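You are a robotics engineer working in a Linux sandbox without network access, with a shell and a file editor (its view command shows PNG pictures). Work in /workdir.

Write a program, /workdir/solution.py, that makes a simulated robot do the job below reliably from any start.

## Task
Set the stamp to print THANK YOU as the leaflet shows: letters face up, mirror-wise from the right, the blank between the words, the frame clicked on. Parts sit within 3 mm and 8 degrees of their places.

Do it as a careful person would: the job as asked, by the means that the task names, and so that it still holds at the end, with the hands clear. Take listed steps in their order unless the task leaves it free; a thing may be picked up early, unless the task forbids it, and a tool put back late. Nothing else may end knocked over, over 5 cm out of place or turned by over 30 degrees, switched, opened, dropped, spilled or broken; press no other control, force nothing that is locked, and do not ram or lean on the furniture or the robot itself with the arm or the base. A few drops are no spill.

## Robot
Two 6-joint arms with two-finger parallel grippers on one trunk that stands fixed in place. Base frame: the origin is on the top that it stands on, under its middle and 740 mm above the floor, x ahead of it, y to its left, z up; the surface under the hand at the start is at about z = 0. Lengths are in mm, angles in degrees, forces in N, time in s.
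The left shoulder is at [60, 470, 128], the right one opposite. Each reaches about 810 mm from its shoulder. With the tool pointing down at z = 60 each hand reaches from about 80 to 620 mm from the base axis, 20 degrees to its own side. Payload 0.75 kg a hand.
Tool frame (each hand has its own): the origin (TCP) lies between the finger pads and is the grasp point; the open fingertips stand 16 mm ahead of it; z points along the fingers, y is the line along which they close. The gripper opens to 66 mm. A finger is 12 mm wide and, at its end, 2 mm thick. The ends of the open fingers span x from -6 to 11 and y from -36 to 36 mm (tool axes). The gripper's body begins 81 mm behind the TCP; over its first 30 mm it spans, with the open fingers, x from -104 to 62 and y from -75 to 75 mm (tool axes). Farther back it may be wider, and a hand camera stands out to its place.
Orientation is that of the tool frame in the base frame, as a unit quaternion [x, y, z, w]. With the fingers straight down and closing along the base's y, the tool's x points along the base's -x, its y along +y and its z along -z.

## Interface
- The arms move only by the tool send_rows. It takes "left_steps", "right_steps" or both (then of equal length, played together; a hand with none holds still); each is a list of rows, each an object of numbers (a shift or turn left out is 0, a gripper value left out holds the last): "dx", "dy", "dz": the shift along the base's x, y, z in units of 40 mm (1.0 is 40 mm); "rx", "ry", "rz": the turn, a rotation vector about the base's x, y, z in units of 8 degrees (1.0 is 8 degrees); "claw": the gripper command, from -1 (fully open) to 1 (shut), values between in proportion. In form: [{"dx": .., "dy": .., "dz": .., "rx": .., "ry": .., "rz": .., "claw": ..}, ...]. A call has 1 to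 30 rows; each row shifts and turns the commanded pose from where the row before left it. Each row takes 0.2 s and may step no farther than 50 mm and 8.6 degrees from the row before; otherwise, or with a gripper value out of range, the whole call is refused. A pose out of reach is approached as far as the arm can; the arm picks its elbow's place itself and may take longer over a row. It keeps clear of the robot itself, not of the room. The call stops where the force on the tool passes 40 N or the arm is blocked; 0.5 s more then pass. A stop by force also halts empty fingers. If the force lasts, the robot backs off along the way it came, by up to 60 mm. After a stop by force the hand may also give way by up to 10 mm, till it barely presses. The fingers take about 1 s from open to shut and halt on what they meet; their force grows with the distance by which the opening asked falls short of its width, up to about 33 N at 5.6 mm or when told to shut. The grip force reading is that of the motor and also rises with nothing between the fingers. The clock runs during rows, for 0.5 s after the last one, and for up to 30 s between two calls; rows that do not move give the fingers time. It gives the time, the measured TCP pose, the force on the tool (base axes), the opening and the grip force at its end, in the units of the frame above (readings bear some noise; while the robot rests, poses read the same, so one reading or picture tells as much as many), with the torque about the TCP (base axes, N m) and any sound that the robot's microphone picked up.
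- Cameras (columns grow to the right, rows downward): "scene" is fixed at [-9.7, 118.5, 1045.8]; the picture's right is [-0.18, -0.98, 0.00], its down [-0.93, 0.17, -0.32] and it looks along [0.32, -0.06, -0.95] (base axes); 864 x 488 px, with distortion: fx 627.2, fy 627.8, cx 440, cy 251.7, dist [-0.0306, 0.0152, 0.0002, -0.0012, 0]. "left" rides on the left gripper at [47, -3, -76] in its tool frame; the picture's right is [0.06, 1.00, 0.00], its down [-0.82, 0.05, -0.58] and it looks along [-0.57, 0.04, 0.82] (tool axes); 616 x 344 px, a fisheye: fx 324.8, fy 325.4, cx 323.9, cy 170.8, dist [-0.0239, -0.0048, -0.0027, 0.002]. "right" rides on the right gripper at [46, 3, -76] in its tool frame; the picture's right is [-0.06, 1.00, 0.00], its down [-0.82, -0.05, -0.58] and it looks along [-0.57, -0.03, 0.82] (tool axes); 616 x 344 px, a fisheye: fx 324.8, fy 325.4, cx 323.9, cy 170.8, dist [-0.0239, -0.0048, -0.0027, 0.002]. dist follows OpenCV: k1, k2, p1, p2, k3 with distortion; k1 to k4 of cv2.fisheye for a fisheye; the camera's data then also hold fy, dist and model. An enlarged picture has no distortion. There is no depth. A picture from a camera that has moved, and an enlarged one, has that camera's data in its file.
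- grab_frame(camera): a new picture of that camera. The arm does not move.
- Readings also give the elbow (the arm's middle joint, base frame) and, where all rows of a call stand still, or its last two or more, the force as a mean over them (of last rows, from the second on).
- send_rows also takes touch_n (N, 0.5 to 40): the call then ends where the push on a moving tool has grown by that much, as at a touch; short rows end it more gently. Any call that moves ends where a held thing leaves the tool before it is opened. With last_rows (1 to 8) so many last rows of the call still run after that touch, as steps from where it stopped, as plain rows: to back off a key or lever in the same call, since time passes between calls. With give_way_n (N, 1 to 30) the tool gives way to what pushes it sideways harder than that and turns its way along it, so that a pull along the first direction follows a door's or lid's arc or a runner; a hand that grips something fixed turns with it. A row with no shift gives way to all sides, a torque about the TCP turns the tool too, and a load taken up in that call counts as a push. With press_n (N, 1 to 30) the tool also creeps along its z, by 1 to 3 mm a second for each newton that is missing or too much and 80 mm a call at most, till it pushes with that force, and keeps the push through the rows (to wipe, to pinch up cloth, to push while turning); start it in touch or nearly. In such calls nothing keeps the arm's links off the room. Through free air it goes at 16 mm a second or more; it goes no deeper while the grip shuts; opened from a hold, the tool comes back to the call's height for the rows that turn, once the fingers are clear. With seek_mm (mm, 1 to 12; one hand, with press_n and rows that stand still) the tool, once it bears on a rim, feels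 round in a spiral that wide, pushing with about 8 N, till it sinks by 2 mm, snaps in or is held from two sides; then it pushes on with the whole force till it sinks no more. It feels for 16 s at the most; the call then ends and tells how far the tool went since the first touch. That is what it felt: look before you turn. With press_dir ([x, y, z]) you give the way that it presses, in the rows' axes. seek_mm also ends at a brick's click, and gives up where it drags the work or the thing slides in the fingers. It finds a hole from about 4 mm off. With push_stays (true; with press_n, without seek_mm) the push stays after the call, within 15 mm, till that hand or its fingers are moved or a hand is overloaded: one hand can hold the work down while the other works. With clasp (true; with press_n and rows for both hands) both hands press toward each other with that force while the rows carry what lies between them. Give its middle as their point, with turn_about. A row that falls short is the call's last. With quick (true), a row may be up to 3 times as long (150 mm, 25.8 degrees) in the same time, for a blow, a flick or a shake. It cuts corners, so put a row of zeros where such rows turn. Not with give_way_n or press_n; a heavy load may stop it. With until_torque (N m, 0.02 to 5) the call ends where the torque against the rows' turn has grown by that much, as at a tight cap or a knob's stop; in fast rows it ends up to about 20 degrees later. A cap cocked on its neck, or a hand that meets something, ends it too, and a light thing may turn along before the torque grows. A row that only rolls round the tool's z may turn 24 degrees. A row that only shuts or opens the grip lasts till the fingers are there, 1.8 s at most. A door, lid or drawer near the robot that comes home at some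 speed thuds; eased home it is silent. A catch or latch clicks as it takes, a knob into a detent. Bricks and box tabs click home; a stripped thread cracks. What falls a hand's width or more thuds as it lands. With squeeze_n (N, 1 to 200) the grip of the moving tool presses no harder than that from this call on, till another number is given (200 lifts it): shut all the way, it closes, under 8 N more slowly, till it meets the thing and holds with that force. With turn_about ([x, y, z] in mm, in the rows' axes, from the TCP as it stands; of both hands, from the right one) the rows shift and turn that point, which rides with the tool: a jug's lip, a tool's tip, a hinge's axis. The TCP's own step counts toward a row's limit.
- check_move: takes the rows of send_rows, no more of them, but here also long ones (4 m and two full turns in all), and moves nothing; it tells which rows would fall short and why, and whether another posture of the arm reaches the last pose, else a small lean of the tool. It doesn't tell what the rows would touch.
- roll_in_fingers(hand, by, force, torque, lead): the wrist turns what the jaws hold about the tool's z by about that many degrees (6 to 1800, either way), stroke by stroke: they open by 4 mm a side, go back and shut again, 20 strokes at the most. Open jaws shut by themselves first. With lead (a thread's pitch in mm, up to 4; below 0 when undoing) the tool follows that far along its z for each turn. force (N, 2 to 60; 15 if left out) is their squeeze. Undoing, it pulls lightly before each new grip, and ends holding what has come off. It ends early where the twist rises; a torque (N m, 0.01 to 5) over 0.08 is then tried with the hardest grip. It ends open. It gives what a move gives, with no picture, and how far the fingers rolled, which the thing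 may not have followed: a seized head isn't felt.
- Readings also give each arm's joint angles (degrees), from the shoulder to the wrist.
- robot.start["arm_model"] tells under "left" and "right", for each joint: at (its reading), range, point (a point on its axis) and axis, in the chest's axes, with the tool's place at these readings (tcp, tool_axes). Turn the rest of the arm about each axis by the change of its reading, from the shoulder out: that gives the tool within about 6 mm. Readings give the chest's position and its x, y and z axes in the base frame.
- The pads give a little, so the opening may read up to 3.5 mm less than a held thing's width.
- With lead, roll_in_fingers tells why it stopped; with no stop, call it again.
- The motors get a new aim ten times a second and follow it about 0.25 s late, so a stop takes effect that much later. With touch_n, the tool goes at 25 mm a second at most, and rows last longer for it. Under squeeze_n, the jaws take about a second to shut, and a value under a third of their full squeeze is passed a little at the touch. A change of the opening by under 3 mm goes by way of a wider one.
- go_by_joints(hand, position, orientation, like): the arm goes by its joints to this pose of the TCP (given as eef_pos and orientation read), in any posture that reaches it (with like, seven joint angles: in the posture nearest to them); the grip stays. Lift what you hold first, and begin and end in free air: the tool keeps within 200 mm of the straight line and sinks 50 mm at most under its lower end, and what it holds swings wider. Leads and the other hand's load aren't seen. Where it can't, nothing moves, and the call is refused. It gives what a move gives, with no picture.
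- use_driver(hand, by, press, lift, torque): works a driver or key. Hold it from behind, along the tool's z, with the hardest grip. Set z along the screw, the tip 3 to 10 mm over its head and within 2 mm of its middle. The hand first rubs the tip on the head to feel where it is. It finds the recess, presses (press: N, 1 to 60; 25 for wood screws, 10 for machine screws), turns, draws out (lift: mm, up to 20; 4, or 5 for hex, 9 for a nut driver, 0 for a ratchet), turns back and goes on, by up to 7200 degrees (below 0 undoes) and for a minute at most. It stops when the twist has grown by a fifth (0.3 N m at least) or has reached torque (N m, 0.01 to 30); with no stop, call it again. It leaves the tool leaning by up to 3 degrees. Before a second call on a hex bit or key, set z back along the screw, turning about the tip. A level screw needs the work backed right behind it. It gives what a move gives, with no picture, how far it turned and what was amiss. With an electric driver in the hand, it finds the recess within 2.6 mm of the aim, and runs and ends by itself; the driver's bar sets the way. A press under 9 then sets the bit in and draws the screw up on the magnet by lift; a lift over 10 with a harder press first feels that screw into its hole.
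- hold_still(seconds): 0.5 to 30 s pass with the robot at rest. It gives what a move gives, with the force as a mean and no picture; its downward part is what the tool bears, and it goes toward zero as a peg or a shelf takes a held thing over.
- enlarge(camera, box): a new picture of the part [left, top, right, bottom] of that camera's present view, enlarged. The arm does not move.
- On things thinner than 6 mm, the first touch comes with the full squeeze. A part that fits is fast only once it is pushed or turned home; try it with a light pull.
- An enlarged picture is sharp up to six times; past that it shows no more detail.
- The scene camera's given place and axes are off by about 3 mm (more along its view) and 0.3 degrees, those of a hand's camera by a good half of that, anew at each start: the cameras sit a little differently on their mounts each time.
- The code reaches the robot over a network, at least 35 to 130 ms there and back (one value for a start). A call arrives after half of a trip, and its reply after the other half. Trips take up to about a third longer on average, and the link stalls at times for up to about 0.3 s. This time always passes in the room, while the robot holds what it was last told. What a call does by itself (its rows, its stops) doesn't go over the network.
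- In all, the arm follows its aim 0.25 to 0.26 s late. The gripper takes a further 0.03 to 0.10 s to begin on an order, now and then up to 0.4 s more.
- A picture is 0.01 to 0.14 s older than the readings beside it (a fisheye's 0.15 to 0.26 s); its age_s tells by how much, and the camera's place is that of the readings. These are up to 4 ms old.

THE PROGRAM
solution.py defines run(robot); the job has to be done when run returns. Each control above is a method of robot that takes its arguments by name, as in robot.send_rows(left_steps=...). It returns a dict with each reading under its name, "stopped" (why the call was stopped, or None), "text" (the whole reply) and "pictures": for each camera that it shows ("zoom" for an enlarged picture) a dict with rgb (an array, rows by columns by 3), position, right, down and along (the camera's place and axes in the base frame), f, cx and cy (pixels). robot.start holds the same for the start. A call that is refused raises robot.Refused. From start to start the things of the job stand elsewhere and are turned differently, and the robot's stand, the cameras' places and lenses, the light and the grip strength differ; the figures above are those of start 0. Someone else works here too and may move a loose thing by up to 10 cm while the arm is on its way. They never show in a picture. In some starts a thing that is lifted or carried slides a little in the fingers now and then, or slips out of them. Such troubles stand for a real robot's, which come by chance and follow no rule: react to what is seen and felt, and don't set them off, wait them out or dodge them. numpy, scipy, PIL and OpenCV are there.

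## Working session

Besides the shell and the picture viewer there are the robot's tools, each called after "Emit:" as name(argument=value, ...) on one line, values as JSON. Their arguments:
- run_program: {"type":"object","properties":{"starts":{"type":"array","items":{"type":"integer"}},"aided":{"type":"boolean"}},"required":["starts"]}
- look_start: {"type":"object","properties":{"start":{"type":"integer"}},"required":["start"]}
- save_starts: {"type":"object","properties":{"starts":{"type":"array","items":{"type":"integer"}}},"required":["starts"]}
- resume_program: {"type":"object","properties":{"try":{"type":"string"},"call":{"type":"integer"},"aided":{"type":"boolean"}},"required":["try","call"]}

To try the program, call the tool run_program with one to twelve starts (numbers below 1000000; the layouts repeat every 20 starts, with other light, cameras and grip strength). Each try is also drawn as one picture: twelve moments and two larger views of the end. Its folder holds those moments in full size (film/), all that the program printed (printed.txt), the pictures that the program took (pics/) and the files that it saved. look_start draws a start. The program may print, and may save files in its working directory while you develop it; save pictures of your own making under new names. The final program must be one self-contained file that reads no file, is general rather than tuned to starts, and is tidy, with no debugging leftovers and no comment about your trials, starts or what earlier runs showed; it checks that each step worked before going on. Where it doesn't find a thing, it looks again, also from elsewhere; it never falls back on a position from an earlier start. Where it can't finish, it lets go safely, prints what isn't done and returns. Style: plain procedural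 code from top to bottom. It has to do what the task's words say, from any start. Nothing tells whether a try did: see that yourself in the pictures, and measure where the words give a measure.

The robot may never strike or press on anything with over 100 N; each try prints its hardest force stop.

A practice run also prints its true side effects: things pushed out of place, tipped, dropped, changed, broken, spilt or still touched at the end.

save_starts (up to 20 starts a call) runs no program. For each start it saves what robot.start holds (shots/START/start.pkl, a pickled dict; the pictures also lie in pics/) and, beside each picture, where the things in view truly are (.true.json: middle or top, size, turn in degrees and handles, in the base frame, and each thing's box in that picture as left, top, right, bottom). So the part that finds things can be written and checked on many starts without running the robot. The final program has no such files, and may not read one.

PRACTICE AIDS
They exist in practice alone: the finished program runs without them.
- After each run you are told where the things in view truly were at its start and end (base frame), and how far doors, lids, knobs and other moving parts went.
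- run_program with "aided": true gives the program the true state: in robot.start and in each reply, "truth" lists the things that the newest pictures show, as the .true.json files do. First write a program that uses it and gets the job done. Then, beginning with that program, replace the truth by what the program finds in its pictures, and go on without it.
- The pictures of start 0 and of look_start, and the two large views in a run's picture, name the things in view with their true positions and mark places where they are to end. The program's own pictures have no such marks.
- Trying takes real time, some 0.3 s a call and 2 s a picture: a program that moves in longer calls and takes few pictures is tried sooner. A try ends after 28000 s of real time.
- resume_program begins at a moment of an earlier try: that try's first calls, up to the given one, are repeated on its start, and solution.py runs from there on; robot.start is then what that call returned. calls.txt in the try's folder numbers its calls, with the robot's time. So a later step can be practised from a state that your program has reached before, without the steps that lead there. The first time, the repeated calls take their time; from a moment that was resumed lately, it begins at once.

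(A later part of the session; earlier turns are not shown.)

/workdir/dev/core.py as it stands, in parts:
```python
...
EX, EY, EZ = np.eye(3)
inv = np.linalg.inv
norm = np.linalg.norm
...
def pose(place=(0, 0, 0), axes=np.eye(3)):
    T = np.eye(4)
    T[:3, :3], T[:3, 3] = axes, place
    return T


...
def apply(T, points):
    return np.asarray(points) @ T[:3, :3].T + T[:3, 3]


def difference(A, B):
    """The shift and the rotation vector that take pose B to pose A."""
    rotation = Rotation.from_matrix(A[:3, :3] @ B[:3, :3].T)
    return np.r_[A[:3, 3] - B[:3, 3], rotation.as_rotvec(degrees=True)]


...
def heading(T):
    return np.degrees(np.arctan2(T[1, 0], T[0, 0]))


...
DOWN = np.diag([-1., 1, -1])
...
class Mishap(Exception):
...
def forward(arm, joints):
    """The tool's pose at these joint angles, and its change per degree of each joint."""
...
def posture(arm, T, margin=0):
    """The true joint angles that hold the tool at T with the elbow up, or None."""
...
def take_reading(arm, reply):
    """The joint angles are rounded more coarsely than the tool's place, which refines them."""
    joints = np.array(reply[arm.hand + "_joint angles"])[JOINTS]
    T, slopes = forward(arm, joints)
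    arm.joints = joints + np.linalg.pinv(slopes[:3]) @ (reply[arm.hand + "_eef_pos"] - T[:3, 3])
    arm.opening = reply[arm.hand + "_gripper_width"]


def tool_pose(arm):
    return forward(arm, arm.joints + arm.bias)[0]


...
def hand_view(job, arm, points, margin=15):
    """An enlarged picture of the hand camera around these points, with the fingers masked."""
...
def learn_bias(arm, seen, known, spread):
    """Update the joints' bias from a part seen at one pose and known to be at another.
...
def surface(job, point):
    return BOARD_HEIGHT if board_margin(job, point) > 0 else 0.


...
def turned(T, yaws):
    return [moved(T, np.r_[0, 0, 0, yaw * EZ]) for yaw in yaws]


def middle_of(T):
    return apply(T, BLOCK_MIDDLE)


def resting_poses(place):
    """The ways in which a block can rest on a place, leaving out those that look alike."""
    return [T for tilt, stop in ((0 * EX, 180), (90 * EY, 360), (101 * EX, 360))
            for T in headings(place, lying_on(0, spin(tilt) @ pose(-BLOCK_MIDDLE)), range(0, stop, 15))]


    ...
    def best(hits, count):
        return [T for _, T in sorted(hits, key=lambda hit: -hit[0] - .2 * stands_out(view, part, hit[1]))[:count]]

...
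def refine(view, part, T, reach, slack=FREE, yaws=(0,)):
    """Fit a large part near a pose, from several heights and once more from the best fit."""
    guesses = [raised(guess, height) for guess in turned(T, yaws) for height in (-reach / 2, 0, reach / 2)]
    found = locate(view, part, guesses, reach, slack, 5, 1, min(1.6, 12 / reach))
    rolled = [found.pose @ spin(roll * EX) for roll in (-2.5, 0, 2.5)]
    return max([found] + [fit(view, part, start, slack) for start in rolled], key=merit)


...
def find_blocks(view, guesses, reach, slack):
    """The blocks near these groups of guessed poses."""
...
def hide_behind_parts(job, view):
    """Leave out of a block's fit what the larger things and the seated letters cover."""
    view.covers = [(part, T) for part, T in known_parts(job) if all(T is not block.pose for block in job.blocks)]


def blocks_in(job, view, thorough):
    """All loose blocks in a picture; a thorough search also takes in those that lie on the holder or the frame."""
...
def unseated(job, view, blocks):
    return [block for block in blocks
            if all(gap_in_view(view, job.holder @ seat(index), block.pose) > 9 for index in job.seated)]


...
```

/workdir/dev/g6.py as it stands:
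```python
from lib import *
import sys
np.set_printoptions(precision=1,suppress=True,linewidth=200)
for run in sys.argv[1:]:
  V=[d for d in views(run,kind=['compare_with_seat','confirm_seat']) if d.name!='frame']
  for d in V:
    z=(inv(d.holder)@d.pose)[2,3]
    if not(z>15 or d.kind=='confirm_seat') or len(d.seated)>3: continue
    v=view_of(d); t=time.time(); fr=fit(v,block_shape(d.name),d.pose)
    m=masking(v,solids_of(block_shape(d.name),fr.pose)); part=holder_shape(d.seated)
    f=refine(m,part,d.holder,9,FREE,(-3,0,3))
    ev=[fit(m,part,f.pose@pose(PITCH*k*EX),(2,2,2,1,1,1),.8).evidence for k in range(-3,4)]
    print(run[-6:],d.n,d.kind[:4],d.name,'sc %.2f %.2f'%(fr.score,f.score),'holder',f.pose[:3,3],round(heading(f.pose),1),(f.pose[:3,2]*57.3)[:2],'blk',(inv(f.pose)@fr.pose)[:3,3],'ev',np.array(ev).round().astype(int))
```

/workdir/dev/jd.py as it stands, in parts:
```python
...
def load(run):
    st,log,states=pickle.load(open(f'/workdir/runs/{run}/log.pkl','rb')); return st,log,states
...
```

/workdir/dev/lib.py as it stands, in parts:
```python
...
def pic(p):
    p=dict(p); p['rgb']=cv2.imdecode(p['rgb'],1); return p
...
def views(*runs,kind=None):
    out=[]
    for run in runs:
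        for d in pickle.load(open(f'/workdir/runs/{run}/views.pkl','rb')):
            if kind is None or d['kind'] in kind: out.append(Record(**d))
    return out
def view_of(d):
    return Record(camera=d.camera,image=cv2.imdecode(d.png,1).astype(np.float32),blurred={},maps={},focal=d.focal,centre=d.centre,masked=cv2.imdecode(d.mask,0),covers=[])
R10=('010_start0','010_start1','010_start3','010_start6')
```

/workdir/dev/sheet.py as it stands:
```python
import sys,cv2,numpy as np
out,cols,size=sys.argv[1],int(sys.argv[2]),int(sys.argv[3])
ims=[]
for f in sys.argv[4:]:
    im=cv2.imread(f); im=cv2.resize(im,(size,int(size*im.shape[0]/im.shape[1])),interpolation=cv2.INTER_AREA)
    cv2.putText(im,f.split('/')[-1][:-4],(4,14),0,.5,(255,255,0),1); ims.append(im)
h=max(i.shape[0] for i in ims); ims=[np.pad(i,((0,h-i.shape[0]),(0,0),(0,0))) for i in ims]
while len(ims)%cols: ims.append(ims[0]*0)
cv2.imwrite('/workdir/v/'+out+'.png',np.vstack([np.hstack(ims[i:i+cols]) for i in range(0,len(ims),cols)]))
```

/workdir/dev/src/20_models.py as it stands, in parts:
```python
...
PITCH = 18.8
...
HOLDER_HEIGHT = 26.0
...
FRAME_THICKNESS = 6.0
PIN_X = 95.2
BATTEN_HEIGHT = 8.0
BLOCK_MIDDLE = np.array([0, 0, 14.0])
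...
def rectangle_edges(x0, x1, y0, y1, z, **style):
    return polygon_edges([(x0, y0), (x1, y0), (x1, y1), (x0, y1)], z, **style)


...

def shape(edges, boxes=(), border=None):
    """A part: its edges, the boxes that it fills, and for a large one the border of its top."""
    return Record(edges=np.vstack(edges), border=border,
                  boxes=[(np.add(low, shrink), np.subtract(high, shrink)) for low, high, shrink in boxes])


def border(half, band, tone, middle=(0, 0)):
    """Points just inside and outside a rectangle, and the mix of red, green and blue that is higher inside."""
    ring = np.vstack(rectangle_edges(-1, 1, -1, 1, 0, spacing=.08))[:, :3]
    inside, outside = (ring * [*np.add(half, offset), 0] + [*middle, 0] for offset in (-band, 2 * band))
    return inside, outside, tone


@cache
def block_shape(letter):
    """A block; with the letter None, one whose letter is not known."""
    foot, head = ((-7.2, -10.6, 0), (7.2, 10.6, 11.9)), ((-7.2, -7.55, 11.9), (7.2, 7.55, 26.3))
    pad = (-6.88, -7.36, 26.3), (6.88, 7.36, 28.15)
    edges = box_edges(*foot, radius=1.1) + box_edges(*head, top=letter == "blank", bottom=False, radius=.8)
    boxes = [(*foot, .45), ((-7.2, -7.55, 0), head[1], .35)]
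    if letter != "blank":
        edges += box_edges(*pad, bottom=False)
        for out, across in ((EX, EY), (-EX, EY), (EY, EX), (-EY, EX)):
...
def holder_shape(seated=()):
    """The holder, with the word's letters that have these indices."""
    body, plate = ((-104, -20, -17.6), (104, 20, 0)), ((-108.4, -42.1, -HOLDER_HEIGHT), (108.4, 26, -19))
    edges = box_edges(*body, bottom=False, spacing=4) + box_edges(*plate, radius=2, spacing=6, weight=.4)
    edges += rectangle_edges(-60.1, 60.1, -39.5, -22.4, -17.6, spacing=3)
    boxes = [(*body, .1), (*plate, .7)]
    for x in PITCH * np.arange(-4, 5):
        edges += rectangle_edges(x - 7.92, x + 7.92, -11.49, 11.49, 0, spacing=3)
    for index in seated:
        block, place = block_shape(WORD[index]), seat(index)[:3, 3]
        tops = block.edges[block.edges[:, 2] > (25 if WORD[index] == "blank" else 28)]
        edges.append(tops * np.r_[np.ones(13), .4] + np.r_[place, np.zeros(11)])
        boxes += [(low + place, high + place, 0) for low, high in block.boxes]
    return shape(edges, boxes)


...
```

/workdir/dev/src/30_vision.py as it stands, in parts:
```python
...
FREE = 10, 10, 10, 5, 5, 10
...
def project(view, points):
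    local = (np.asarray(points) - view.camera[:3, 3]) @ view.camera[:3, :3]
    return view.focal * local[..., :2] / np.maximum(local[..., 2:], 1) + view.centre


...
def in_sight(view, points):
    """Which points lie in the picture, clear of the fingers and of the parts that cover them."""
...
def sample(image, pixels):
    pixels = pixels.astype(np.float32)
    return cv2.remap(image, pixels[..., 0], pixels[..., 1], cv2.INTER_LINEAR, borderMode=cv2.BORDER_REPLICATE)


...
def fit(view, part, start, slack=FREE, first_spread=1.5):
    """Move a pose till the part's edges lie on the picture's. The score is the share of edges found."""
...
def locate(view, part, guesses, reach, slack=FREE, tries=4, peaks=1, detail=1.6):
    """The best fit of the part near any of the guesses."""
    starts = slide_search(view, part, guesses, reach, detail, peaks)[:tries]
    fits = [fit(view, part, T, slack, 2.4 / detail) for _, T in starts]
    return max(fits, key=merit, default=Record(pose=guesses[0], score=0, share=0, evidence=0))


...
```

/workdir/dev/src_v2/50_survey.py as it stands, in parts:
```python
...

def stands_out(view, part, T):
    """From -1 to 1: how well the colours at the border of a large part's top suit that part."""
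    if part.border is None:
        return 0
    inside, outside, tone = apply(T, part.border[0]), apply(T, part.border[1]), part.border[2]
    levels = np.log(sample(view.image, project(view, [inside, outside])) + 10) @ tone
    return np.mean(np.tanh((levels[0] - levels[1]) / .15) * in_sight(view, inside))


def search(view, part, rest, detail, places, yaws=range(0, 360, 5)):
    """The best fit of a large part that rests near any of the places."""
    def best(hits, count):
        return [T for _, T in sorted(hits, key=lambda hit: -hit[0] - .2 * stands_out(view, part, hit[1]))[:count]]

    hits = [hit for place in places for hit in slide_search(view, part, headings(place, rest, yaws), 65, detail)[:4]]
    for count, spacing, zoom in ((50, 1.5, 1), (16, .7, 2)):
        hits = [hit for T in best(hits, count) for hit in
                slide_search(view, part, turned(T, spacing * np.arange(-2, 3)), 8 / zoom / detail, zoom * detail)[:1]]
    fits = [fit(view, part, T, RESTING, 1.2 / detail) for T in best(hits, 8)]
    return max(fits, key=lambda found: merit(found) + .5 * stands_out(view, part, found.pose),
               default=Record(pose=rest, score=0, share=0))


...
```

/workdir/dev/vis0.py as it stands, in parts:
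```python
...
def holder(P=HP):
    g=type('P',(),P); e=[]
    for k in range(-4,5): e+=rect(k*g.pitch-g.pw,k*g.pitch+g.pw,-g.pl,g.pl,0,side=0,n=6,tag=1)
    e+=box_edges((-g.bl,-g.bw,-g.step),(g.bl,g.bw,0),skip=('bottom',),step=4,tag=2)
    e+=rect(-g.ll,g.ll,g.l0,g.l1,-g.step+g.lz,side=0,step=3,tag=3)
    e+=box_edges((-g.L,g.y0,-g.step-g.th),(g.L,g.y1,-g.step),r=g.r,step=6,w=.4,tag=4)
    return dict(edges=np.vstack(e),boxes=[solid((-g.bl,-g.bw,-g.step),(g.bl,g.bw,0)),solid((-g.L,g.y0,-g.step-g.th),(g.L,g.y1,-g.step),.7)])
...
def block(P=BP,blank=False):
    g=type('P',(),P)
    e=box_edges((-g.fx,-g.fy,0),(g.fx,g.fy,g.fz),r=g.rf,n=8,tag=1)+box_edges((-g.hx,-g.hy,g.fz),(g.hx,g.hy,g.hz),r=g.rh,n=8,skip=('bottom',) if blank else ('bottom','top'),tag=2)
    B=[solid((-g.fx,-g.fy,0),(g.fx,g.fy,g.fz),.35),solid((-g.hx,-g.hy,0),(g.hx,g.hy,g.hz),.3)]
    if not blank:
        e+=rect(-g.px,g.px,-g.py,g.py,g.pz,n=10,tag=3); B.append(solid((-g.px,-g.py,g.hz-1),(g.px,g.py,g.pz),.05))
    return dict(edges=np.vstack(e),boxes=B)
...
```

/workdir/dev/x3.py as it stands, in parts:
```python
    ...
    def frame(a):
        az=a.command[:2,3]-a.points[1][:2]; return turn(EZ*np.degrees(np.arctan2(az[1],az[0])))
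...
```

View /workdir/v/a.png

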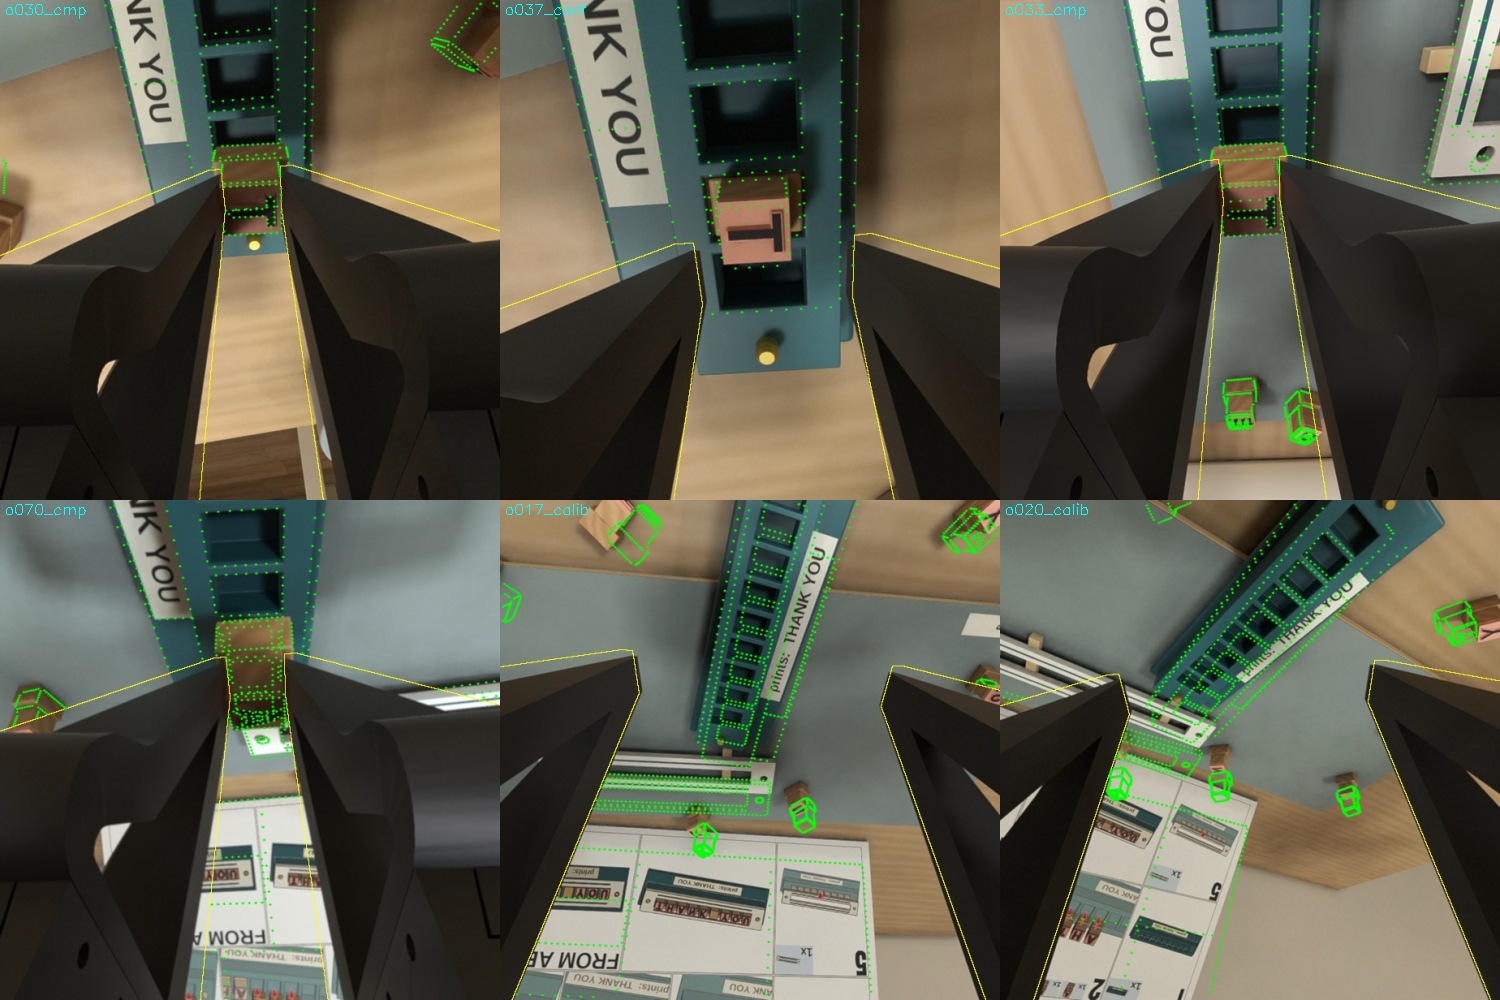

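```bash
cd /workdir && python - <<'EOF'
p='dev/src/20_models.py'; s=open(p).read()
s=s.replace('''def shape(edges, boxes=(), border=None):
    """A part: its edges, the boxes that it fills, and for a large one the border of its top."""
    return Record(edges=np.vstack(edges), border=border,
                  boxes=[(np.add(low, shrink), np.subtract(high, shrink)) for low, high, shrink in boxes])


def border(half, band, tone, middle=(0, 0)):
    """Points just inside and outside a rectangle, and the mix of red, green and blue that is higher inside."""
    ring = np.vstack(rectangle_edges(-1, 1, -1, 1, 0, spacing=.08))[:, :3]
    inside, outside = (ring * [*np.add(half, offset), 0] + [*middle, 0] for offset in (-band, 2 * band))
    return inside, outside, tone
''','''def shape(edges, boxes=(), border=None):
    """A part: its edges, the boxes that it fills, and for a large one pairs of points across its border."""
    return Record(edges=np.vstack(edges), border=border,
                  boxes=[(np.add(low, shrink), np.subtract(high, shrink)) for low, high, shrink in boxes])


def border(half, band, tone, middle=(0, 0)):
    """Points just inside and outside a rectangle, and the mix of red, green and blue that is higher inside."""
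    ring = np.vstack(rectangle_edges(-1, 1, -1, 1, 0, spacing=.08))[:, :3]
    inside, outside = (ring * [*np.add(half, offset), 0] + [*middle, 0] for offset in (-band, 2 * band))
    return Record(inside=inside, outside=outside, tone=tone, least=0)


def holder_ends():
    """Where the holder's teal gives way to the label, to a pin or to the ground: all that its pockets don't repeat."""
    pairs = [((65, y, -19), (58, y, -17.6)) for y in range(-38, -25, 2)]
    pairs += [((100, y, 0), (113, y, z)) for y, z in product((-15, -8, 8, 15), (0, -HOLDER_HEIGHT))]
    pairs += [((100, y, -19), (114, y, -HOLDER_HEIGHT)) for y in (-37, -31)]
    pairs += [((PIN_X + x, y, 0), (PIN_X + x / 5, y / 12, PIN_HEIGHT)) for x, y in product((-4, 4), (-9, 9))]
    inside, outside = np.vstack([pairs, np.multiply(pairs, (-1, 1, 1))]).transpose(1, 0, 2)
    return Record(inside=inside, outside=outside, tone=(-2, 1, 1), least=.45)
''')
s=s.replace("PIN_X = 95.2\n","PIN_X, PIN_HEIGHT = 95.2, 6.0\n")
s=s.replace('''        boxes += [(low + place, high + place, 0) for low, high in block.boxes]
    return shape(edges, boxes)''','''        boxes += [(low + place, high + place, 0) for low, high in block.boxes]
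    return shape(edges, boxes, holder_ends())''')
open(p,'w').write(s)
p='dev/src/50_survey.py'; s=open(p).read()
a=s.index('def stands_out'); b=s.index('def search(')
s=s[:a]+'''def contrasts(view, part, T):
    """From -1 to 1 for each pair of points across a large part's border: how well their colours suit it; 0 if unseen."""
    inside, outside = apply(T, part.border.inside), apply(T, part.border.outside)
    levels = np.log(sample(view.image, project(view, [inside, outside])) + 10) @ part.border.tone
    return np.tanh((levels[0] - levels[1] - part.border.least) / .15) * in_sight(view, inside) * in_sight(view, outside)


def stands_out(view, part, T):
    return contrasts(view, part, T).mean()


'''+s[b:]
open(p,'w').write(s)
EOF
python dev/build.py none; cd dev; cat >> lib.py <<'EOF'
import functools
@functools.cache
def runlog(run): return pickle.load(open(f'/workdir/runs/{run}/log.pkl','rb'))
def state(run,n):
    """the job at the last step that began at or before call n"""
    st,log,states=runlog(run); return pickle.loads([s for k,s in states if k<=n][-1] if states[0][0]<=n else states[0][1])
class One:
    def __init__(s,run,n): s.start,log,_=runlog(run); s.r=log[n-1][2]
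    def enlarge(s,**k): return dict(s.r,pictures=dict(zoom=pic(s.r['pictures']['zoom'])))
def hand_at(run,n,job):
    st,log,_=runlog(run); hand=log[n-1][1]['camera']; arm=[a for a in job.arms if a.hand==hand][0]
    take_reading(arm,[r for name,kw,r in log[:n] if hand+'_eef_pos' in r][-1]); job.robot=One(run,n)
    return arm,hand_view(job,arm,[tool_pose(arm)[:3,3]])
EOF
sed -i 's/    ev=\[fit(m,part,f.pose@pose(PITCH\*k\*EX),(2,2,2,1,1,1),.8).evidence for k in range(-3,4)\]/    ev=[fit(m,part,f.pose@pose(PITCH*k*EX),(2,2,2,1,1,1),.8).evidence for k in range(-2,3)]; co=[np.maximum(contrasts(m,part,f.pose@pose(PITCH*k*EX)),0).sum() for k in range(-2,3)]/; s/,.holder.,f.pose\[:3,3\].*blk.,(inv(f.pose)@fr.pose)\[:3,3\],/,np.array(co),/' g6.py; python g6.py 010_start0 010_start3 & python g6.py 010_start1 010_start6 > /tmp/b.txt; wait; cat /tmp/b.txt
```

```text
start0 30 comp T sc 0.80 0.79 [ 0.   1.  25.6  0.   1.1] ev [ 57  64 104  62  49]
start0 37 conf T sc 0.79 0.76 [ 0.8  0.  10.   0.   0. ] ev [52 67 85 64 55]
start0 56 comp H sc 0.80 0.78 [ 4.   0.  17.   0.   0.2] ev [ 48  57 107  62  57]
start0 63 conf H sc 0.75 0.78 [0.  0.3 8.7 0.  0. ] ev [53 70 93 76 81]
start0 70 comp A sc 0.77 0.83 [0. 0. 7. 0. 0.] ev [22 36 45 34 26]
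start0 102 comp A sc 0.78 0.83 [0.  0.  6.5 0.  0. ] ev [19 35 46 30 22]
start0 134 comp A sc 0.83 0.84 [0.2 0.  6.8 0.  0. ] ev [12 32 44 31 23]
start0 141 conf A sc 0.71 0.74 [ 1.   0.5 10.5  2.   0. ] ev [24 37 68 35 19]
start0 160 comp N sc 0.82 0.74 [0. 0. 8. 0. 0.] ev [46 61 93 62 51]
start0 167 conf N sc 0.69 0.75 [0.  0.  2.  0.  1.4] ev [ 79  94 103  90  73]
start3 30 comp T sc 0.87 0.78 [0.  0.4 0.  6.5 0. ] ev [12 24 37 38 33]
start3 37 conf T sc 0.85 0.63 [1.5 0.6 0.  8.7 0. ] ev [12 18 25 26 12]
start3 144 comp H sc 0.82 0.83 [ 0.   0.  22.9  0.5  0.9] ev [ 65  79 110  81  68]
start3 146 comp H sc 0.82 0.79 [0.1 0.  9.9 0.  0.5] ev [65 74 91 79 66]
start3 148 comp H sc 0.80 0.78 [0.  0.  8.  0.  1.1] ev [66 73 92 76 64]
start3 151 comp H sc 0.82 0.80 [0.  0.  9.  0.  0.1] ev [ 71  82 105  82  70]
start3 153 comp H sc 0.79 0.80 [0.  0.  9.  0.  0.3] ev [ 68  81 108  81  70]
start3 156 comp H sc 0.83 0.80 [0.  0.  9.  0.  0.7] ev [ 71  81 104  78  67]
start1 33 comp T sc 0.94 0.93 [0.  0.  9.5 0.  0. ] ev [107 112 126  98  76]
start1 40 conf T sc 0.95 0.86 [0.  0.  9.7 0.  0. ] ev [53 68 86 71 69]
start1 49 comp H sc 0.83 0.87 [ 0.   0.  11.1  0.   0. ] ev [19 42 59 41 37]
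start1 58 conf H sc 0.82 0.84 [ 0.9  0.4 14.8  0.   0. ] ev [14 36 68 32 18]
start1 66 comp A sc 0.89 0.90 [ 0.   0.  15.3  0.   0. ] ev [36 49 69 47 31]
start1 80 conf A sc 0.84 0.80 [ 0.   0.5 10.   0.   0. ] ev [32 48 84 44 21]
start1 88 comp N sc 0.87 0.83 [ 0.   0.3 10.   0.   0. ] ev [35 58 89 61 35]
start1 97 conf N sc 0.80 0.76 [ 0.3  0.  10.   1.   0. ] ev [43 61 98 58 49]
start6 33 comp T sc 0.82 0.87 [3.  0.  6.6 0.  0. ] ev [12 29 46 38 39]
start6 42 conf T sc 0.79 0.78 [ 0.   0.  14.8  0.   0. ] ev [12 22 40 15  5]
start6 50 comp H sc 0.89 0.91 [0. 0. 7. 0. 0.] ev [25 43 53 43 33]
start6 76 conf H sc 0.80 0.87 [ 0.   0.  11.8  2.   0. ] ev [24 35 70 38 29]
start6 84 comp A sc 0.88 0.90 [0. 0. 9. 0. 0.] ev [34 49 78 49 34]
start6 93 conf A sc 0.81 0.81 [0.  0.  9.8 0.  0.9] ev [28 44 85 44 29]
start6 101 comp N sc 0.89 0.92 [0.  0.  9.  1.9 0. ] ev [26 44 71 45 32]
start6 120 conf N sc 0.79 0.89 [0.  0.  5.9 2.  0. ] ev [ 55  78 121  73  52]
```

```bash
cd /workdir/dev; cat > g7.py <<'EOF'
from lib import *
np.set_printoptions(precision=1,suppress=True,linewidth=200)
def right_pockets(view,part,found):
    def support(f): return f.evidence+4*np.maximum(contrasts(view,part,f.pose),0).sum()
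    rivals=[fit(view,part,found.pose@pose(PITCH*k*EX),(2,2,2,1,1,1),.8) for k in range(-4,5)]
    s=np.array([support(f) for f in rivals]); best=rivals[s.argmax()]
    return fit(view,part,best.pose),s
for run in R10:
    st,log,states=runlog(run)
    for n,(name,kw,r) in enumerate(log[:states[0][0]],1):
        if name=='enlarge' and kw['camera']!='scene' and n>6:
            job=state(run,0)
            for a in job.arms: a.b=a.bias; a.bias=a.bias*0
            arm,v=hand_at(run,n,job); part=holder_shape(); T=job.holder; t=time.time()
            f0=locate(v,part,turned(T,range(-10,11,2)),70,tries=6,peaks=2,detail=.4)
            f1=refine(v,part,f0.pose,8); f2,s=right_pockets(v,part,f1)
            print(run,n,arm.hand,'%.2f %.2f %.2f share %.2f'%(f0.score,f1.score,f2.score,f2.share),difference(f2.pose,T),s.round().astype(int),'old bias',arm.b,'%.1fs'%(time.time()-t))
    print(job.holder[:3,3],heading(job.holder),job.holder[:3,2]*57.3,job.frame.pose[:3,3],job.frame.pose[:3,2]*57.3,job.board[:3,3],heading(job.board))
EOF
python g7.py
```

```text
010_start0 20 left 0.87 0.87 0.87 share 0.97 [-5.5  3.1  6.6  0.6  1.2  0.2] [ 82 103 125 153 320 172 142 113  75] old bias [ 0.1  0.6  0.5 -0.9 -1.4 -0. ] 0.9s
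010_start0 23 right 0.86 0.86 0.86 share 0.93 [ 4.  -6.   0.3 -1.  -0.3 -0.2] [ 96 118 141 157 294 153 118  81  39] old bias [ 0.2 -0.   0.   0.7 -0.7 -0. ] 0.8s
[ 241.9 -103.3   30.2] -6.829769717116086 [-0.7  0.9 57.3] [387.6 -25.3  17.8] [-0.7  1.4 57.3] [340.8 -24.8   9. ] 90.24022197922544
010_start1 23 left 0.96 0.96 0.96 share 0.94 [3.2 9.5 3.9 0.9 2.7 1.9] [ 90 116 131 151 282 139 116  79  43] old bias [ 1.7  0.3  0.4 -1.4 -1.7 -0.1] 0.7s
010_start1 26 right 0.96 0.96 0.96 share 0.96 [ 5.7  4.9  4.9  1.5  0.5 -1.6] [114 146 170 211 371 217 172 143 103] old bias [ 0.6  0.2  0.1 -0.2  0.9 -1.2] 0.8s
[180.9  47.1  30.7] 21.40626789438094 [-4.1  0.5 57.2] [377.9 -21.   21.3] [-0.1  1.  57.3] [332.7 -20.7   9. ] 89.93178358377
010_start3 17 left 0.91 0.91 0.91 share 0.87 [-12.8  -2.2   0.6  -1.3   3.   -2. ] [ 78  98 120 140 262 138 119 103  79] old bias [ 0.5  0.3 -0.1 -2.7 -0.3  2.3] 0.8s
010_start3 20 right 0.62 0.86 0.86 share 0.96 [-17.9  -1.1  -6.6   2.5   5.8  -3.9] [101 123 150 164 284 147 131 108  84] old bias [ 1.5  0.  -0.1 -2.9 -0.1 -3.1] 0.8s
[240.9  36.2  36. ] 169.6518436049963 [-0.  -0.3 57.3] [400.4 -46.2  18.2] [-0.4  0.4 57.3] [346.6 -36.9   9. ] 90.32346892743115
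010_start6 23 left 0.93 0.93 0.93 share 1.00 [10.4  6.9 -2.   2.3 -2.1 -1.6] [ 84 116 150 179 399 187 162 132 101] old bias [-0.1 -0.4 -0.2  2.2 -0.6  1.6] 0.9s
010_start6 26 right 0.88 0.88 0.88 share 0.97 [-2.1 -9.5  0.9 -1.7  1.8 -0.3] [ 93 116 139 160 362 157 121  96  66] old bias [ 0.6 -0.   0.3 -0.5 -1.8  0.3] 0.8s
[290.3 -27.4  33.6] -89.77564856256488 [ 0.4  0.1 57.3] [388.9 -30.8  15.8] [-0.2  0.5 57.3] [340.4  28.1   9. ] 90.27166502914181
```

```bash
cd /workdir/dev; cat > g8.py <<'EOF'
from lib import *
np.set_printoptions(precision=1,suppress=True,linewidth=200)
K=pickle.load(open('/tmp/kin.pkl','rb')); print(type(K), len(K)); 
print(open('f5.py').read()[:1500])
for run in R10:
    st,log,states=runlog(run)
    for n,(name,kw,r) in enumerate(log[:states[0][0]],1):
        if name=='enlarge' and kw['camera']!='scene' and n>6:
          for mode in (0,1):
            job=state(run,0)
            for a in job.arms: a.bias=a.bias*0
            arm,v=hand_at(run,n,job); part=holder_shape(); T=job.holder
            f=refine(v,part,locate(v,part,turned(T,range(-10,11,2)),70,tries=6,peaks=2,detail=.4).pose,8)
            J=inv(forward(arm,posture(arm,pose((300,150*arm.side,100),DOWN)))[1])
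            arm.doubt=np.diag(np.square([1.2,1.2,1.2,4,4,4])) if mode==0 else J@np.diag(np.square([4,4,4,3,3,3]))@J.T+np.eye(6)*.3
            tool=tool_pose(arm)
            new=learn_bias(arm,f.pose,T,(3,3,3,1,1,1))
            print(run,n,arm.hand,mode,'bias',arm.bias,'resid',difference(new,T),'tcp',difference(tool_pose(arm),tool),tool[:3,3])
EOF
python g8.py
```

```text
<class 'list'> 60
from jd import *
np.set_printoptions(precision=1,suppress=True,linewidth=200)
NAME={n:f'letter {n.lower()} block' for n in 'THANKYOUSLE'}; NAME['blank']='blank spacer block'
def scaled(part,s):
    e=part.edges.copy(); e[:,:3]*=s; return Record(edges=e,boxes=[(a*s,b*s) for a,b in part.boxes],border=None)
out=[]
for run in R10:
    st,log,states=load(run); job=pickle.loads(states[0][1]); arms={a.hand:a for a in job.arms}
    for d in views(run,kind=['examine_block','confirm_seat','check_letters']):
        r=log[d.n-1][2]; tr={t['name']:t for t in r['truth']}; a=arms[d.hand]; a0=make_arm(st,d.hand)
        camread=make_view(pic(r['pictures']['zoom'])).camera; toolread=camread@inv(a0.mount)
        k=d.n-2
        while d.hand+'_eef_pos' not in log[k][2]: k-=1
        take_reading(a0,log[k][2]); q=inverse(a0,toolread,a0.joints); v=view_of(d)
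        if d.kind=='examine_block':
            if d.name is None or NAME[d.name] not in tr or tr[NAME[d.name]]['tilt']>1 or d.pose[2,2]<.99: continue
            t=tr[NAME[d.name]]; h=26.3 if d.name=='blank' else 29.3
            T=pose((*t['centre'][:2],t['foot_top_z'][0]),turn(t['yaw']*EZ))
            part=scaled(block_shape(d.name),np.array((1.027,1.02,1.01)))
            f=locate(v,part,[d.pose],14); f=fit(v,part,f.pose,FREE,1)
            if f.score<.7: continue
            seen=nearer_way_round(f.pose,T)
        else:
            t=tr.get('letter holder')
            if t is None or t['tilt']>0 or run=='010_start3': continue
       
010_start0 20 left 0 bias [ 0.1  0.6  0.5 -0.9 -1.4 -0. ] resid [ 0.1 -0.3  0.7  0.5  0.3 -0. ] tcp [ 3.3 -3.  -6.6 -0.1 -1.  -0.2] [199.2 -31.7 185.8]
010_start0 20 left 1 bias [ 0.1  0.2  1.1 -1.  -1.7  0.1] resid [-0.6  0.3  1.4  0.3  0.2  0. ] tcp [ 2.4 -2.  -6.2 -0.3 -1.  -0.2] [199.2 -31.7 185.8]
010_start0 23 right 0 bias [ 0.2 -0.   0.   0.7 -0.7 -0. ] resid [ 0.2  0.1  0.2 -0.1  0.1 -0. ] tcp [-2.7  3.3  0.2  0.9  0.4  0.2] [ 199.3 -102.9  196.7]
010_start0 23 right 1 bias [ 0.  -0.4  0.4  0.8 -1.  -0.3] resid [ 0.5 -0.5  0.1  0.1  0.2  0. ] tcp [-2.3  2.1  0.1  1.1  0.4  0.2] [ 199.3 -102.9  196.7]
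010_start1 23 left 0 bias [ 1.7  0.3  0.4 -1.4 -1.7 -0.1] resid [ 1.2 -0.3  0.8  0.2  1.2  0. ] tcp [-6.7 -6.1 -4.4 -0.7 -1.6 -1.9] [137.4  49.7 199.9]
010_start1 23 left 1 bias [ 1.8 -0.5  1.5 -1.6 -2.5  0.1] resid [ 1.3  0.7  1.2 -0.2  0.9  0.1] tcp [-7.4 -4.  -4.2 -1.1 -1.9 -1.8] [137.4  49.7 199.9]
010_start1 26 right 0 bias [ 0.6  0.2  0.1 -0.2  0.9 -1.1] resid [ 0.4 -0.2  0.1  0.1  0.3  0. ] tcp [-4.  -2.7 -3.2 -1.4 -0.3  1.6] [140.2 -21.8 185.6]
010_start1 26 right 1 bias [ 0.5  0.6 -0.4 -0.2  1.3 -1.1] resid [ 0.8  0.4  0.4 -0.1  0.3 -0.1] tcp [-3.7 -1.5 -2.7 -1.6 -0.2  1.5] [140.2 -21.8 185.6]
010_start3 17 left 0 bias [ 0.5  0.3 -0.1 -2.7 -0.3  2.3] resid [ 0.3  0.6  0.3 -0.6  0.4 -0.2] tcp [ 5.4 -0.2 -1.8  0.7 -2.6  1.8] [200.   38.4 204.1]
010_start3 17 left 1 bias [ 1.1  0.4 -0.3 -3.2 -0.1  2.9] resid [-0.8  0.3  0.8 -0.4 -0.  -0.1] tcp [ 3.  -1.1 -1.6  0.9 -3.1  1.9] [200.   38.4 204.1]
010_start3 20 right 0 bias [ 1.2  0.3 -0.3 -4.9  0.2 -2.8] resid [ 0.3 -0.6  0.8  0.8  0.7  0.2] tcp [ 6.8  0.8  3.2 -1.6 -5.1  4. ] [170.5  -3.8 189.5]
010_start3 20 right 1 bias [ 1.8  0.8 -1.1 -5.4  0.9 -1.7] resid [-1.5  0.   1.3  0.6  0.3 -0.5] tcp [ 3.6  2.6  3.5 -1.8 -5.5  3.4] [170.5  -3.8 189.5]
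010_start6 23 left 0 bias [-0.1 -0.4 -0.2  2.2 -0.6  1.6] resid [ 0.  -0.3  0.1  0.2 -0.1 -0. ] tcp [-5.9 -3.9  3.7 -2.   2.   1.6] [218.8  12.  185.4]
010_start6 23 left 1 bias [-0.3 -0.9  0.7  2.2 -1.3  1.2] resid [ 1.   0.4 -0.2  0.  -0.1 -0.3] tcp [-5.  -2.3  3.2 -2.2  1.9  1.3] [218.8  12.  185.4]
010_start6 26 right 0 bias [ 0.6 -0.   0.3 -0.5 -1.8  0.3] resid [ 0.6  0.5  0.7 -0.4  0.6  0. ] tcp [-0.5  6.2 -1.2  1.2 -1.1  0.3] [249.7 -47.3 200.7]
010_start6 26 right 1 bias [ 0.7 -1.   1.8 -0.6 -2.9  0.4] resid [ 0.3 -0.5  0.8 -0.   0.3  0. ] tcp [-1.7  4.  -1.5  1.6 -1.4  0.3] [249.7 -47.3 200.7]
```

```bash
cd /workdir/dev; cat > g9.py <<'EOF'
from lib import *
np.set_printoptions(precision=1,suppress=True,linewidth=200)
def truth_near(run,n,p):
    st,log,_=runlog(run); tr={}
    for name,kw,r in log[:n]:
        for t in r.get('truth') or []: tr[t['name']]=t
    t=min((t for t in tr.values() if 'block' in t['name']),key=lambda t:norm(np.array(t['centre'])-p)); return t['name'][7:9]+' d=%.0f tilt %d'%(norm(np.array(t['centre'])-p),t['tilt'])
for run in sys.argv[2:]:
  for d in views(run,kind=[sys.argv[1]]):
    job=state(run,d.n); job.holder=d.holder; job.seated=d.seated; v=view_of(d); t=time.time()
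    if d.kind=='search_further':
        B=blocks_in(job,v,False)
    else:
        hide_behind_parts(job,v); middle=middle_of(d.pose0); place=np.r_[middle[:2],surface(job,middle)]
        B=unseated(job,v,find_blocks(v,[[d.pose0],resting_poses(place)],25,FREE))
        B=sorted(B,key=lambda b:norm(middle_of(b.pose)-middle))[:2]
    print(run[-6:],d.n,d.name,'%.0fs'%(time.time()-t),' | '.join(f"{b.name} {middle_of(b.pose).round().astype(int)} up{b.pose[2,2]:.1f} s{b.score:.2f} c{b.clarity:.1f} sh{b.share:.1f} ({truth_near(run,d.n,middle_of(b.pose))})" for b in B))
EOF
python g9.py search_further 010_start6 010_start3 010_start0 010_start1 > /tmp/b.txt & python g9.py examine_block 010_start3 010_start6 010_start0; wait; cat /tmp/b.txt
```

```text
start3 22 T 1s T [ 380 -288   23] up1.0 s0.97 c1.0 sh1.0 (t  d=9 tilt 0)
start3 24 T 1s T [ 379 -294   20] up1.0 s0.95 c1.0 sh1.0 (t  d=6 tilt 0)
start3 40 None 1s 
start3 53 None 0s 
start3 78 None 0s None [193 -54   8] up-0.0 s0.78 c0.0 sh1.0 (h  d=1 tilt 90)
start3 82 None 0s 
start3 84 E 0s E [ 277 -294   21] up1.0 s1.00 c1.0 sh1.0 (e  d=6 tilt 0)
start3 86 L 1s L [ 343 -243   21] up1.0 s0.98 c1.0 sh1.0 (l  d=6 tilt 0) | A [ 377 -223   20] up1.0 s0.93 c1.0 sh1.0 (a  d=6 tilt 0)
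start3 88 A 1s A [ 378 -225   18] up1.0 s0.97 c1.0 sh1.0 (a  d=6 tilt 0)
start3 91 blank 0s blank [377 243  19] up1.0 s0.76 c1.0 sh1.0 (pa d=5 tilt 0)
start3 93 N 1s N [413  96  19] up1.0 s0.91 c1.0 sh1.0 (n  d=6 tilt 0)
start3 96 U 1s U [ 225 -135   21] up1.0 s0.90 c1.0 sh1.0 (u  d=4 tilt 0)
start3 98 K 1s K [447   3  20] up1.0 s0.91 c1.0 sh1.0 (k  d=9 tilt 0)
start3 100 O 1s O [ 179 -215   12] up-0.2 s0.89 c0.9 sh1.0 (o  d=5 tilt 100)
start3 102 None 1s 
start3 105 S 1s S [279 222  23] up1.0 s0.91 c1.0 sh1.0 (s  d=3 tilt 0)
start3 108 None 0s None [184 -55   3] up0.0 s0.83 c0.0 sh1.0 (h  d=9 tilt 90)
start3 122 H 0s H [191 -56   7] up-0.0 s0.72 c0.6 sh1.0 (h  d=2 tilt 90)
start3 125 H 1s H [190 -55   4] up0.0 s0.82 c0.7 sh1.0 (h  d=4 tilt 90)
start3 127 H 1s H [191 -56   5] up0.0 s0.79 c0.6 sh1.0 (h  d=3 tilt 90)
start3 137 H 1s H [320 141  19] up1.0 s0.98 c1.0 sh1.0 (h  d=7 tilt 0)
start3 139 H 1s H [319 141  19] up1.0 s1.00 c1.0 sh1.0 (h  d=6 tilt 0)
start6 28 T 1s T [164 -59  13] up1.0 s0.97 c1.0 sh1.0 (t  d=4 tilt 0)
start6 45 H 1s H [119  82  14] up1.0 s0.92 c1.0 sh1.0 (h  d=4 tilt 0)
start6 79 A 1s A [ 455 -188   20] up1.0 s1.02 c1.0 sh1.0 (a  d=5 tilt 0)
start6 96 N 1s N [453  91  24] up1.0 s0.99 c1.0 sh1.0 (n  d=6 tilt 0)
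start6 123 K 1s K [ 341 -196   19] up1.0 s1.01 c1.0 sh1.0 (k  d=5 tilt 0)
start6 145 None 0s 
start6 147 L 1s T [ 344 -236   21] up1.0 s0.83 c0.3 sh1.0 (l  d=5 tilt 0)
start6 149 None 0s 
start6 153 None 0s 
start6 156 None 1s 
start6 158 L 0s L [384 -87  38] up1.0 s0.77 c0.2 sh1.0 (h  d=86 tilt 0)
start6 163 None 0s 
start6 165 None 0s 
start6 169 None 1s 
start6 172 None 1s 
start0 25 T 1s T [ 465 -367   10] up1.0 s0.87 c1.0 sh1.0 (t  d=6 tilt 0)
start0 40 H 1s H [315 347  13] up1.0 s0.98 c1.0 sh1.0 (h  d=5 tilt 0)
start0 51 H 1s H [184  33   9] up1.0 s0.92 c1.0 sh1.0 (h  d=6 tilt 0)
start0 65 A 1s None [434 -12  20] up1.0 s0.71 c0.0 sh1.0 (a  d=5 tilt 0)
start0 97 A 1s A [179 108   9] up1.0 s0.90 c1.0 sh1.0 (a  d=6 tilt 0)
start0 129 A 1s A [182 107  11] up1.0 s0.92 c1.0 sh1.0 (a  d=4 tilt 0)
start0 144 N 1s N [318  82  18] up1.0 s0.99 c1.0 sh1.0 (n  d=6 tilt 0)
start0 155 N 1s N [184  33  12] up1.0 s0.91 c1.0 sh1.0 (n  d=4 tilt 0)
start0 169 K 1s K [ 357 -315   20] up1.0 s0.91 c1.0 sh1.0 (k  d=6 tilt 0)
start0 183 blank 0s blank [283  17  20] up1.0 s0.84 c1.0 sh1.0 (pa d=4 tilt 0)
start0 190 blank 0s blank [281  16  21] up1.0 s0.83 c1.0 sh1.0 (pa d=3 tilt 0)
start0 205 None 1s None [484 -86   5] up0.0 s0.85 c0.0 sh1.0 (y  d=4 tilt 90)
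start0 221 None 1s None [484 -82   0] up0.0 s0.73 c0.0 sh1.0 (y  d=9 tilt 90)
start0 224 None 0s None [486 -86   6] up0.0 s0.83 c0.0 sh1.0 (y  d=5 tilt 90)
start0 231 None 1s None [482 -85   5] up0.0 s0.83 c0.0 sh1.0 (y  d=3 tilt 90)
start0 238 None 1s None [483 -88   4] up0.0 s0.81 c0.0 sh1.0 (y  d=3 tilt 90)
start0 245 None 1s None [481 -88   4] up0.0 s0.82 c0.0 sh1.0 (y  d=4 tilt 90)
start0 255 Y 1s Y [ 138 -211    6] up-0.0 s0.82 c0.2 sh1.0 (y  d=5 tilt 90)
start0 257 Y 1s Y [ 139 -211    6] up-0.0 s0.81 c0.2 sh1.0 (y  d=5 tilt 90)
start0 267 Y 1s Y [ 139 -204    9] up1.0 s0.89 c1.0 sh1.0 (y  d=7 tilt 0)
start0 282 O 1s O [458  22  21] up1.0 s0.94 c1.0 sh1.0 (o  d=4 tilt 0)
start0 316 O 1s O [186 102  11] up1.0 s0.92 c1.0 sh1.0 (o  d=5 tilt 0)
start0 356 O 1s O [183 101  12] up1.0 s0.91 c1.0 sh1.0 (o  d=3 tilt 0)
start0 379 U 1s U [232 192  21] up1.0 s0.98 c1.0 sh1.0 (u  d=6 tilt 0)
start0 416 U 1s U [189  30  12] up1.0 s0.91 c1.0 sh1.0 (u  d=5 tilt 0)
start6 140 None 4s 
start6 142 None 16s None [ 379 -250   23] up1.0 s0.95 c0.0 sh0.5 (l  d=42 tilt 0) | None [ 362 -225   23] up1.0 s0.94 c0.0 sh0.5 (l  d=24 tilt 0) | None [ 341 -194   23] up1.0 s0.94 c0.0 sh0.4 (l  d=41 tilt 0)
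start6 151 None 8s 
start6 160 None 7s None [299 391  10] up-0.2 s0.71 c0.0 sh0.4 (pa d=111 tilt 0) | None [259 363  10] up-0.2 s0.71 c0.0 sh0.4 (pa d=125 tilt 0)
start6 167 None 19s T [ 338 -235   23] up1.0 s0.93 c0.4 sh1.0 (l  d=3 tilt 0) | E [ 269 -300   14] up1.0 s0.91 c0.3 sh1.0 (e  d=19 tilt 0) | U [ 315 -304   23] up1.0 s0.90 c0.3 sh1.0 (o  d=2 tilt 0) | Y [150  -8  14] up1.0 s0.88 c0.5 sh1.0 (y  d=4 tilt 0) | blank [384  31  23] up1.0 s0.76 c0.1 sh1.0 (k  d=113 tilt 0) | blank [382 -98  23] up1.0 s0.71 c0.3 sh0.8 (h  d=86 tilt 0)
```

```bash
cd /workdir/dev; python - <<'EOF'
from lib import *
import os; os.makedirs('/tmp/v',exist_ok=True)
for run,ns in (('010_start3',(40,53,82,102,122)),('010_start0',(65,221)),('010_start6',(142,))):
    for d in views(run):
        if d.n in ns: cv2.imwrite(f'/tmp/v/{run[-1]}_{d.n:03d}.png',cv2.imdecode(d.png,1)[:,:,::-1])
EOF
cd ..; python dev/sheet.py a 4 390 /tmp/v/3_*.png /tmp/v/0_*.png /tmp/v/6_*.png && echo ok
```

```text
ok
```

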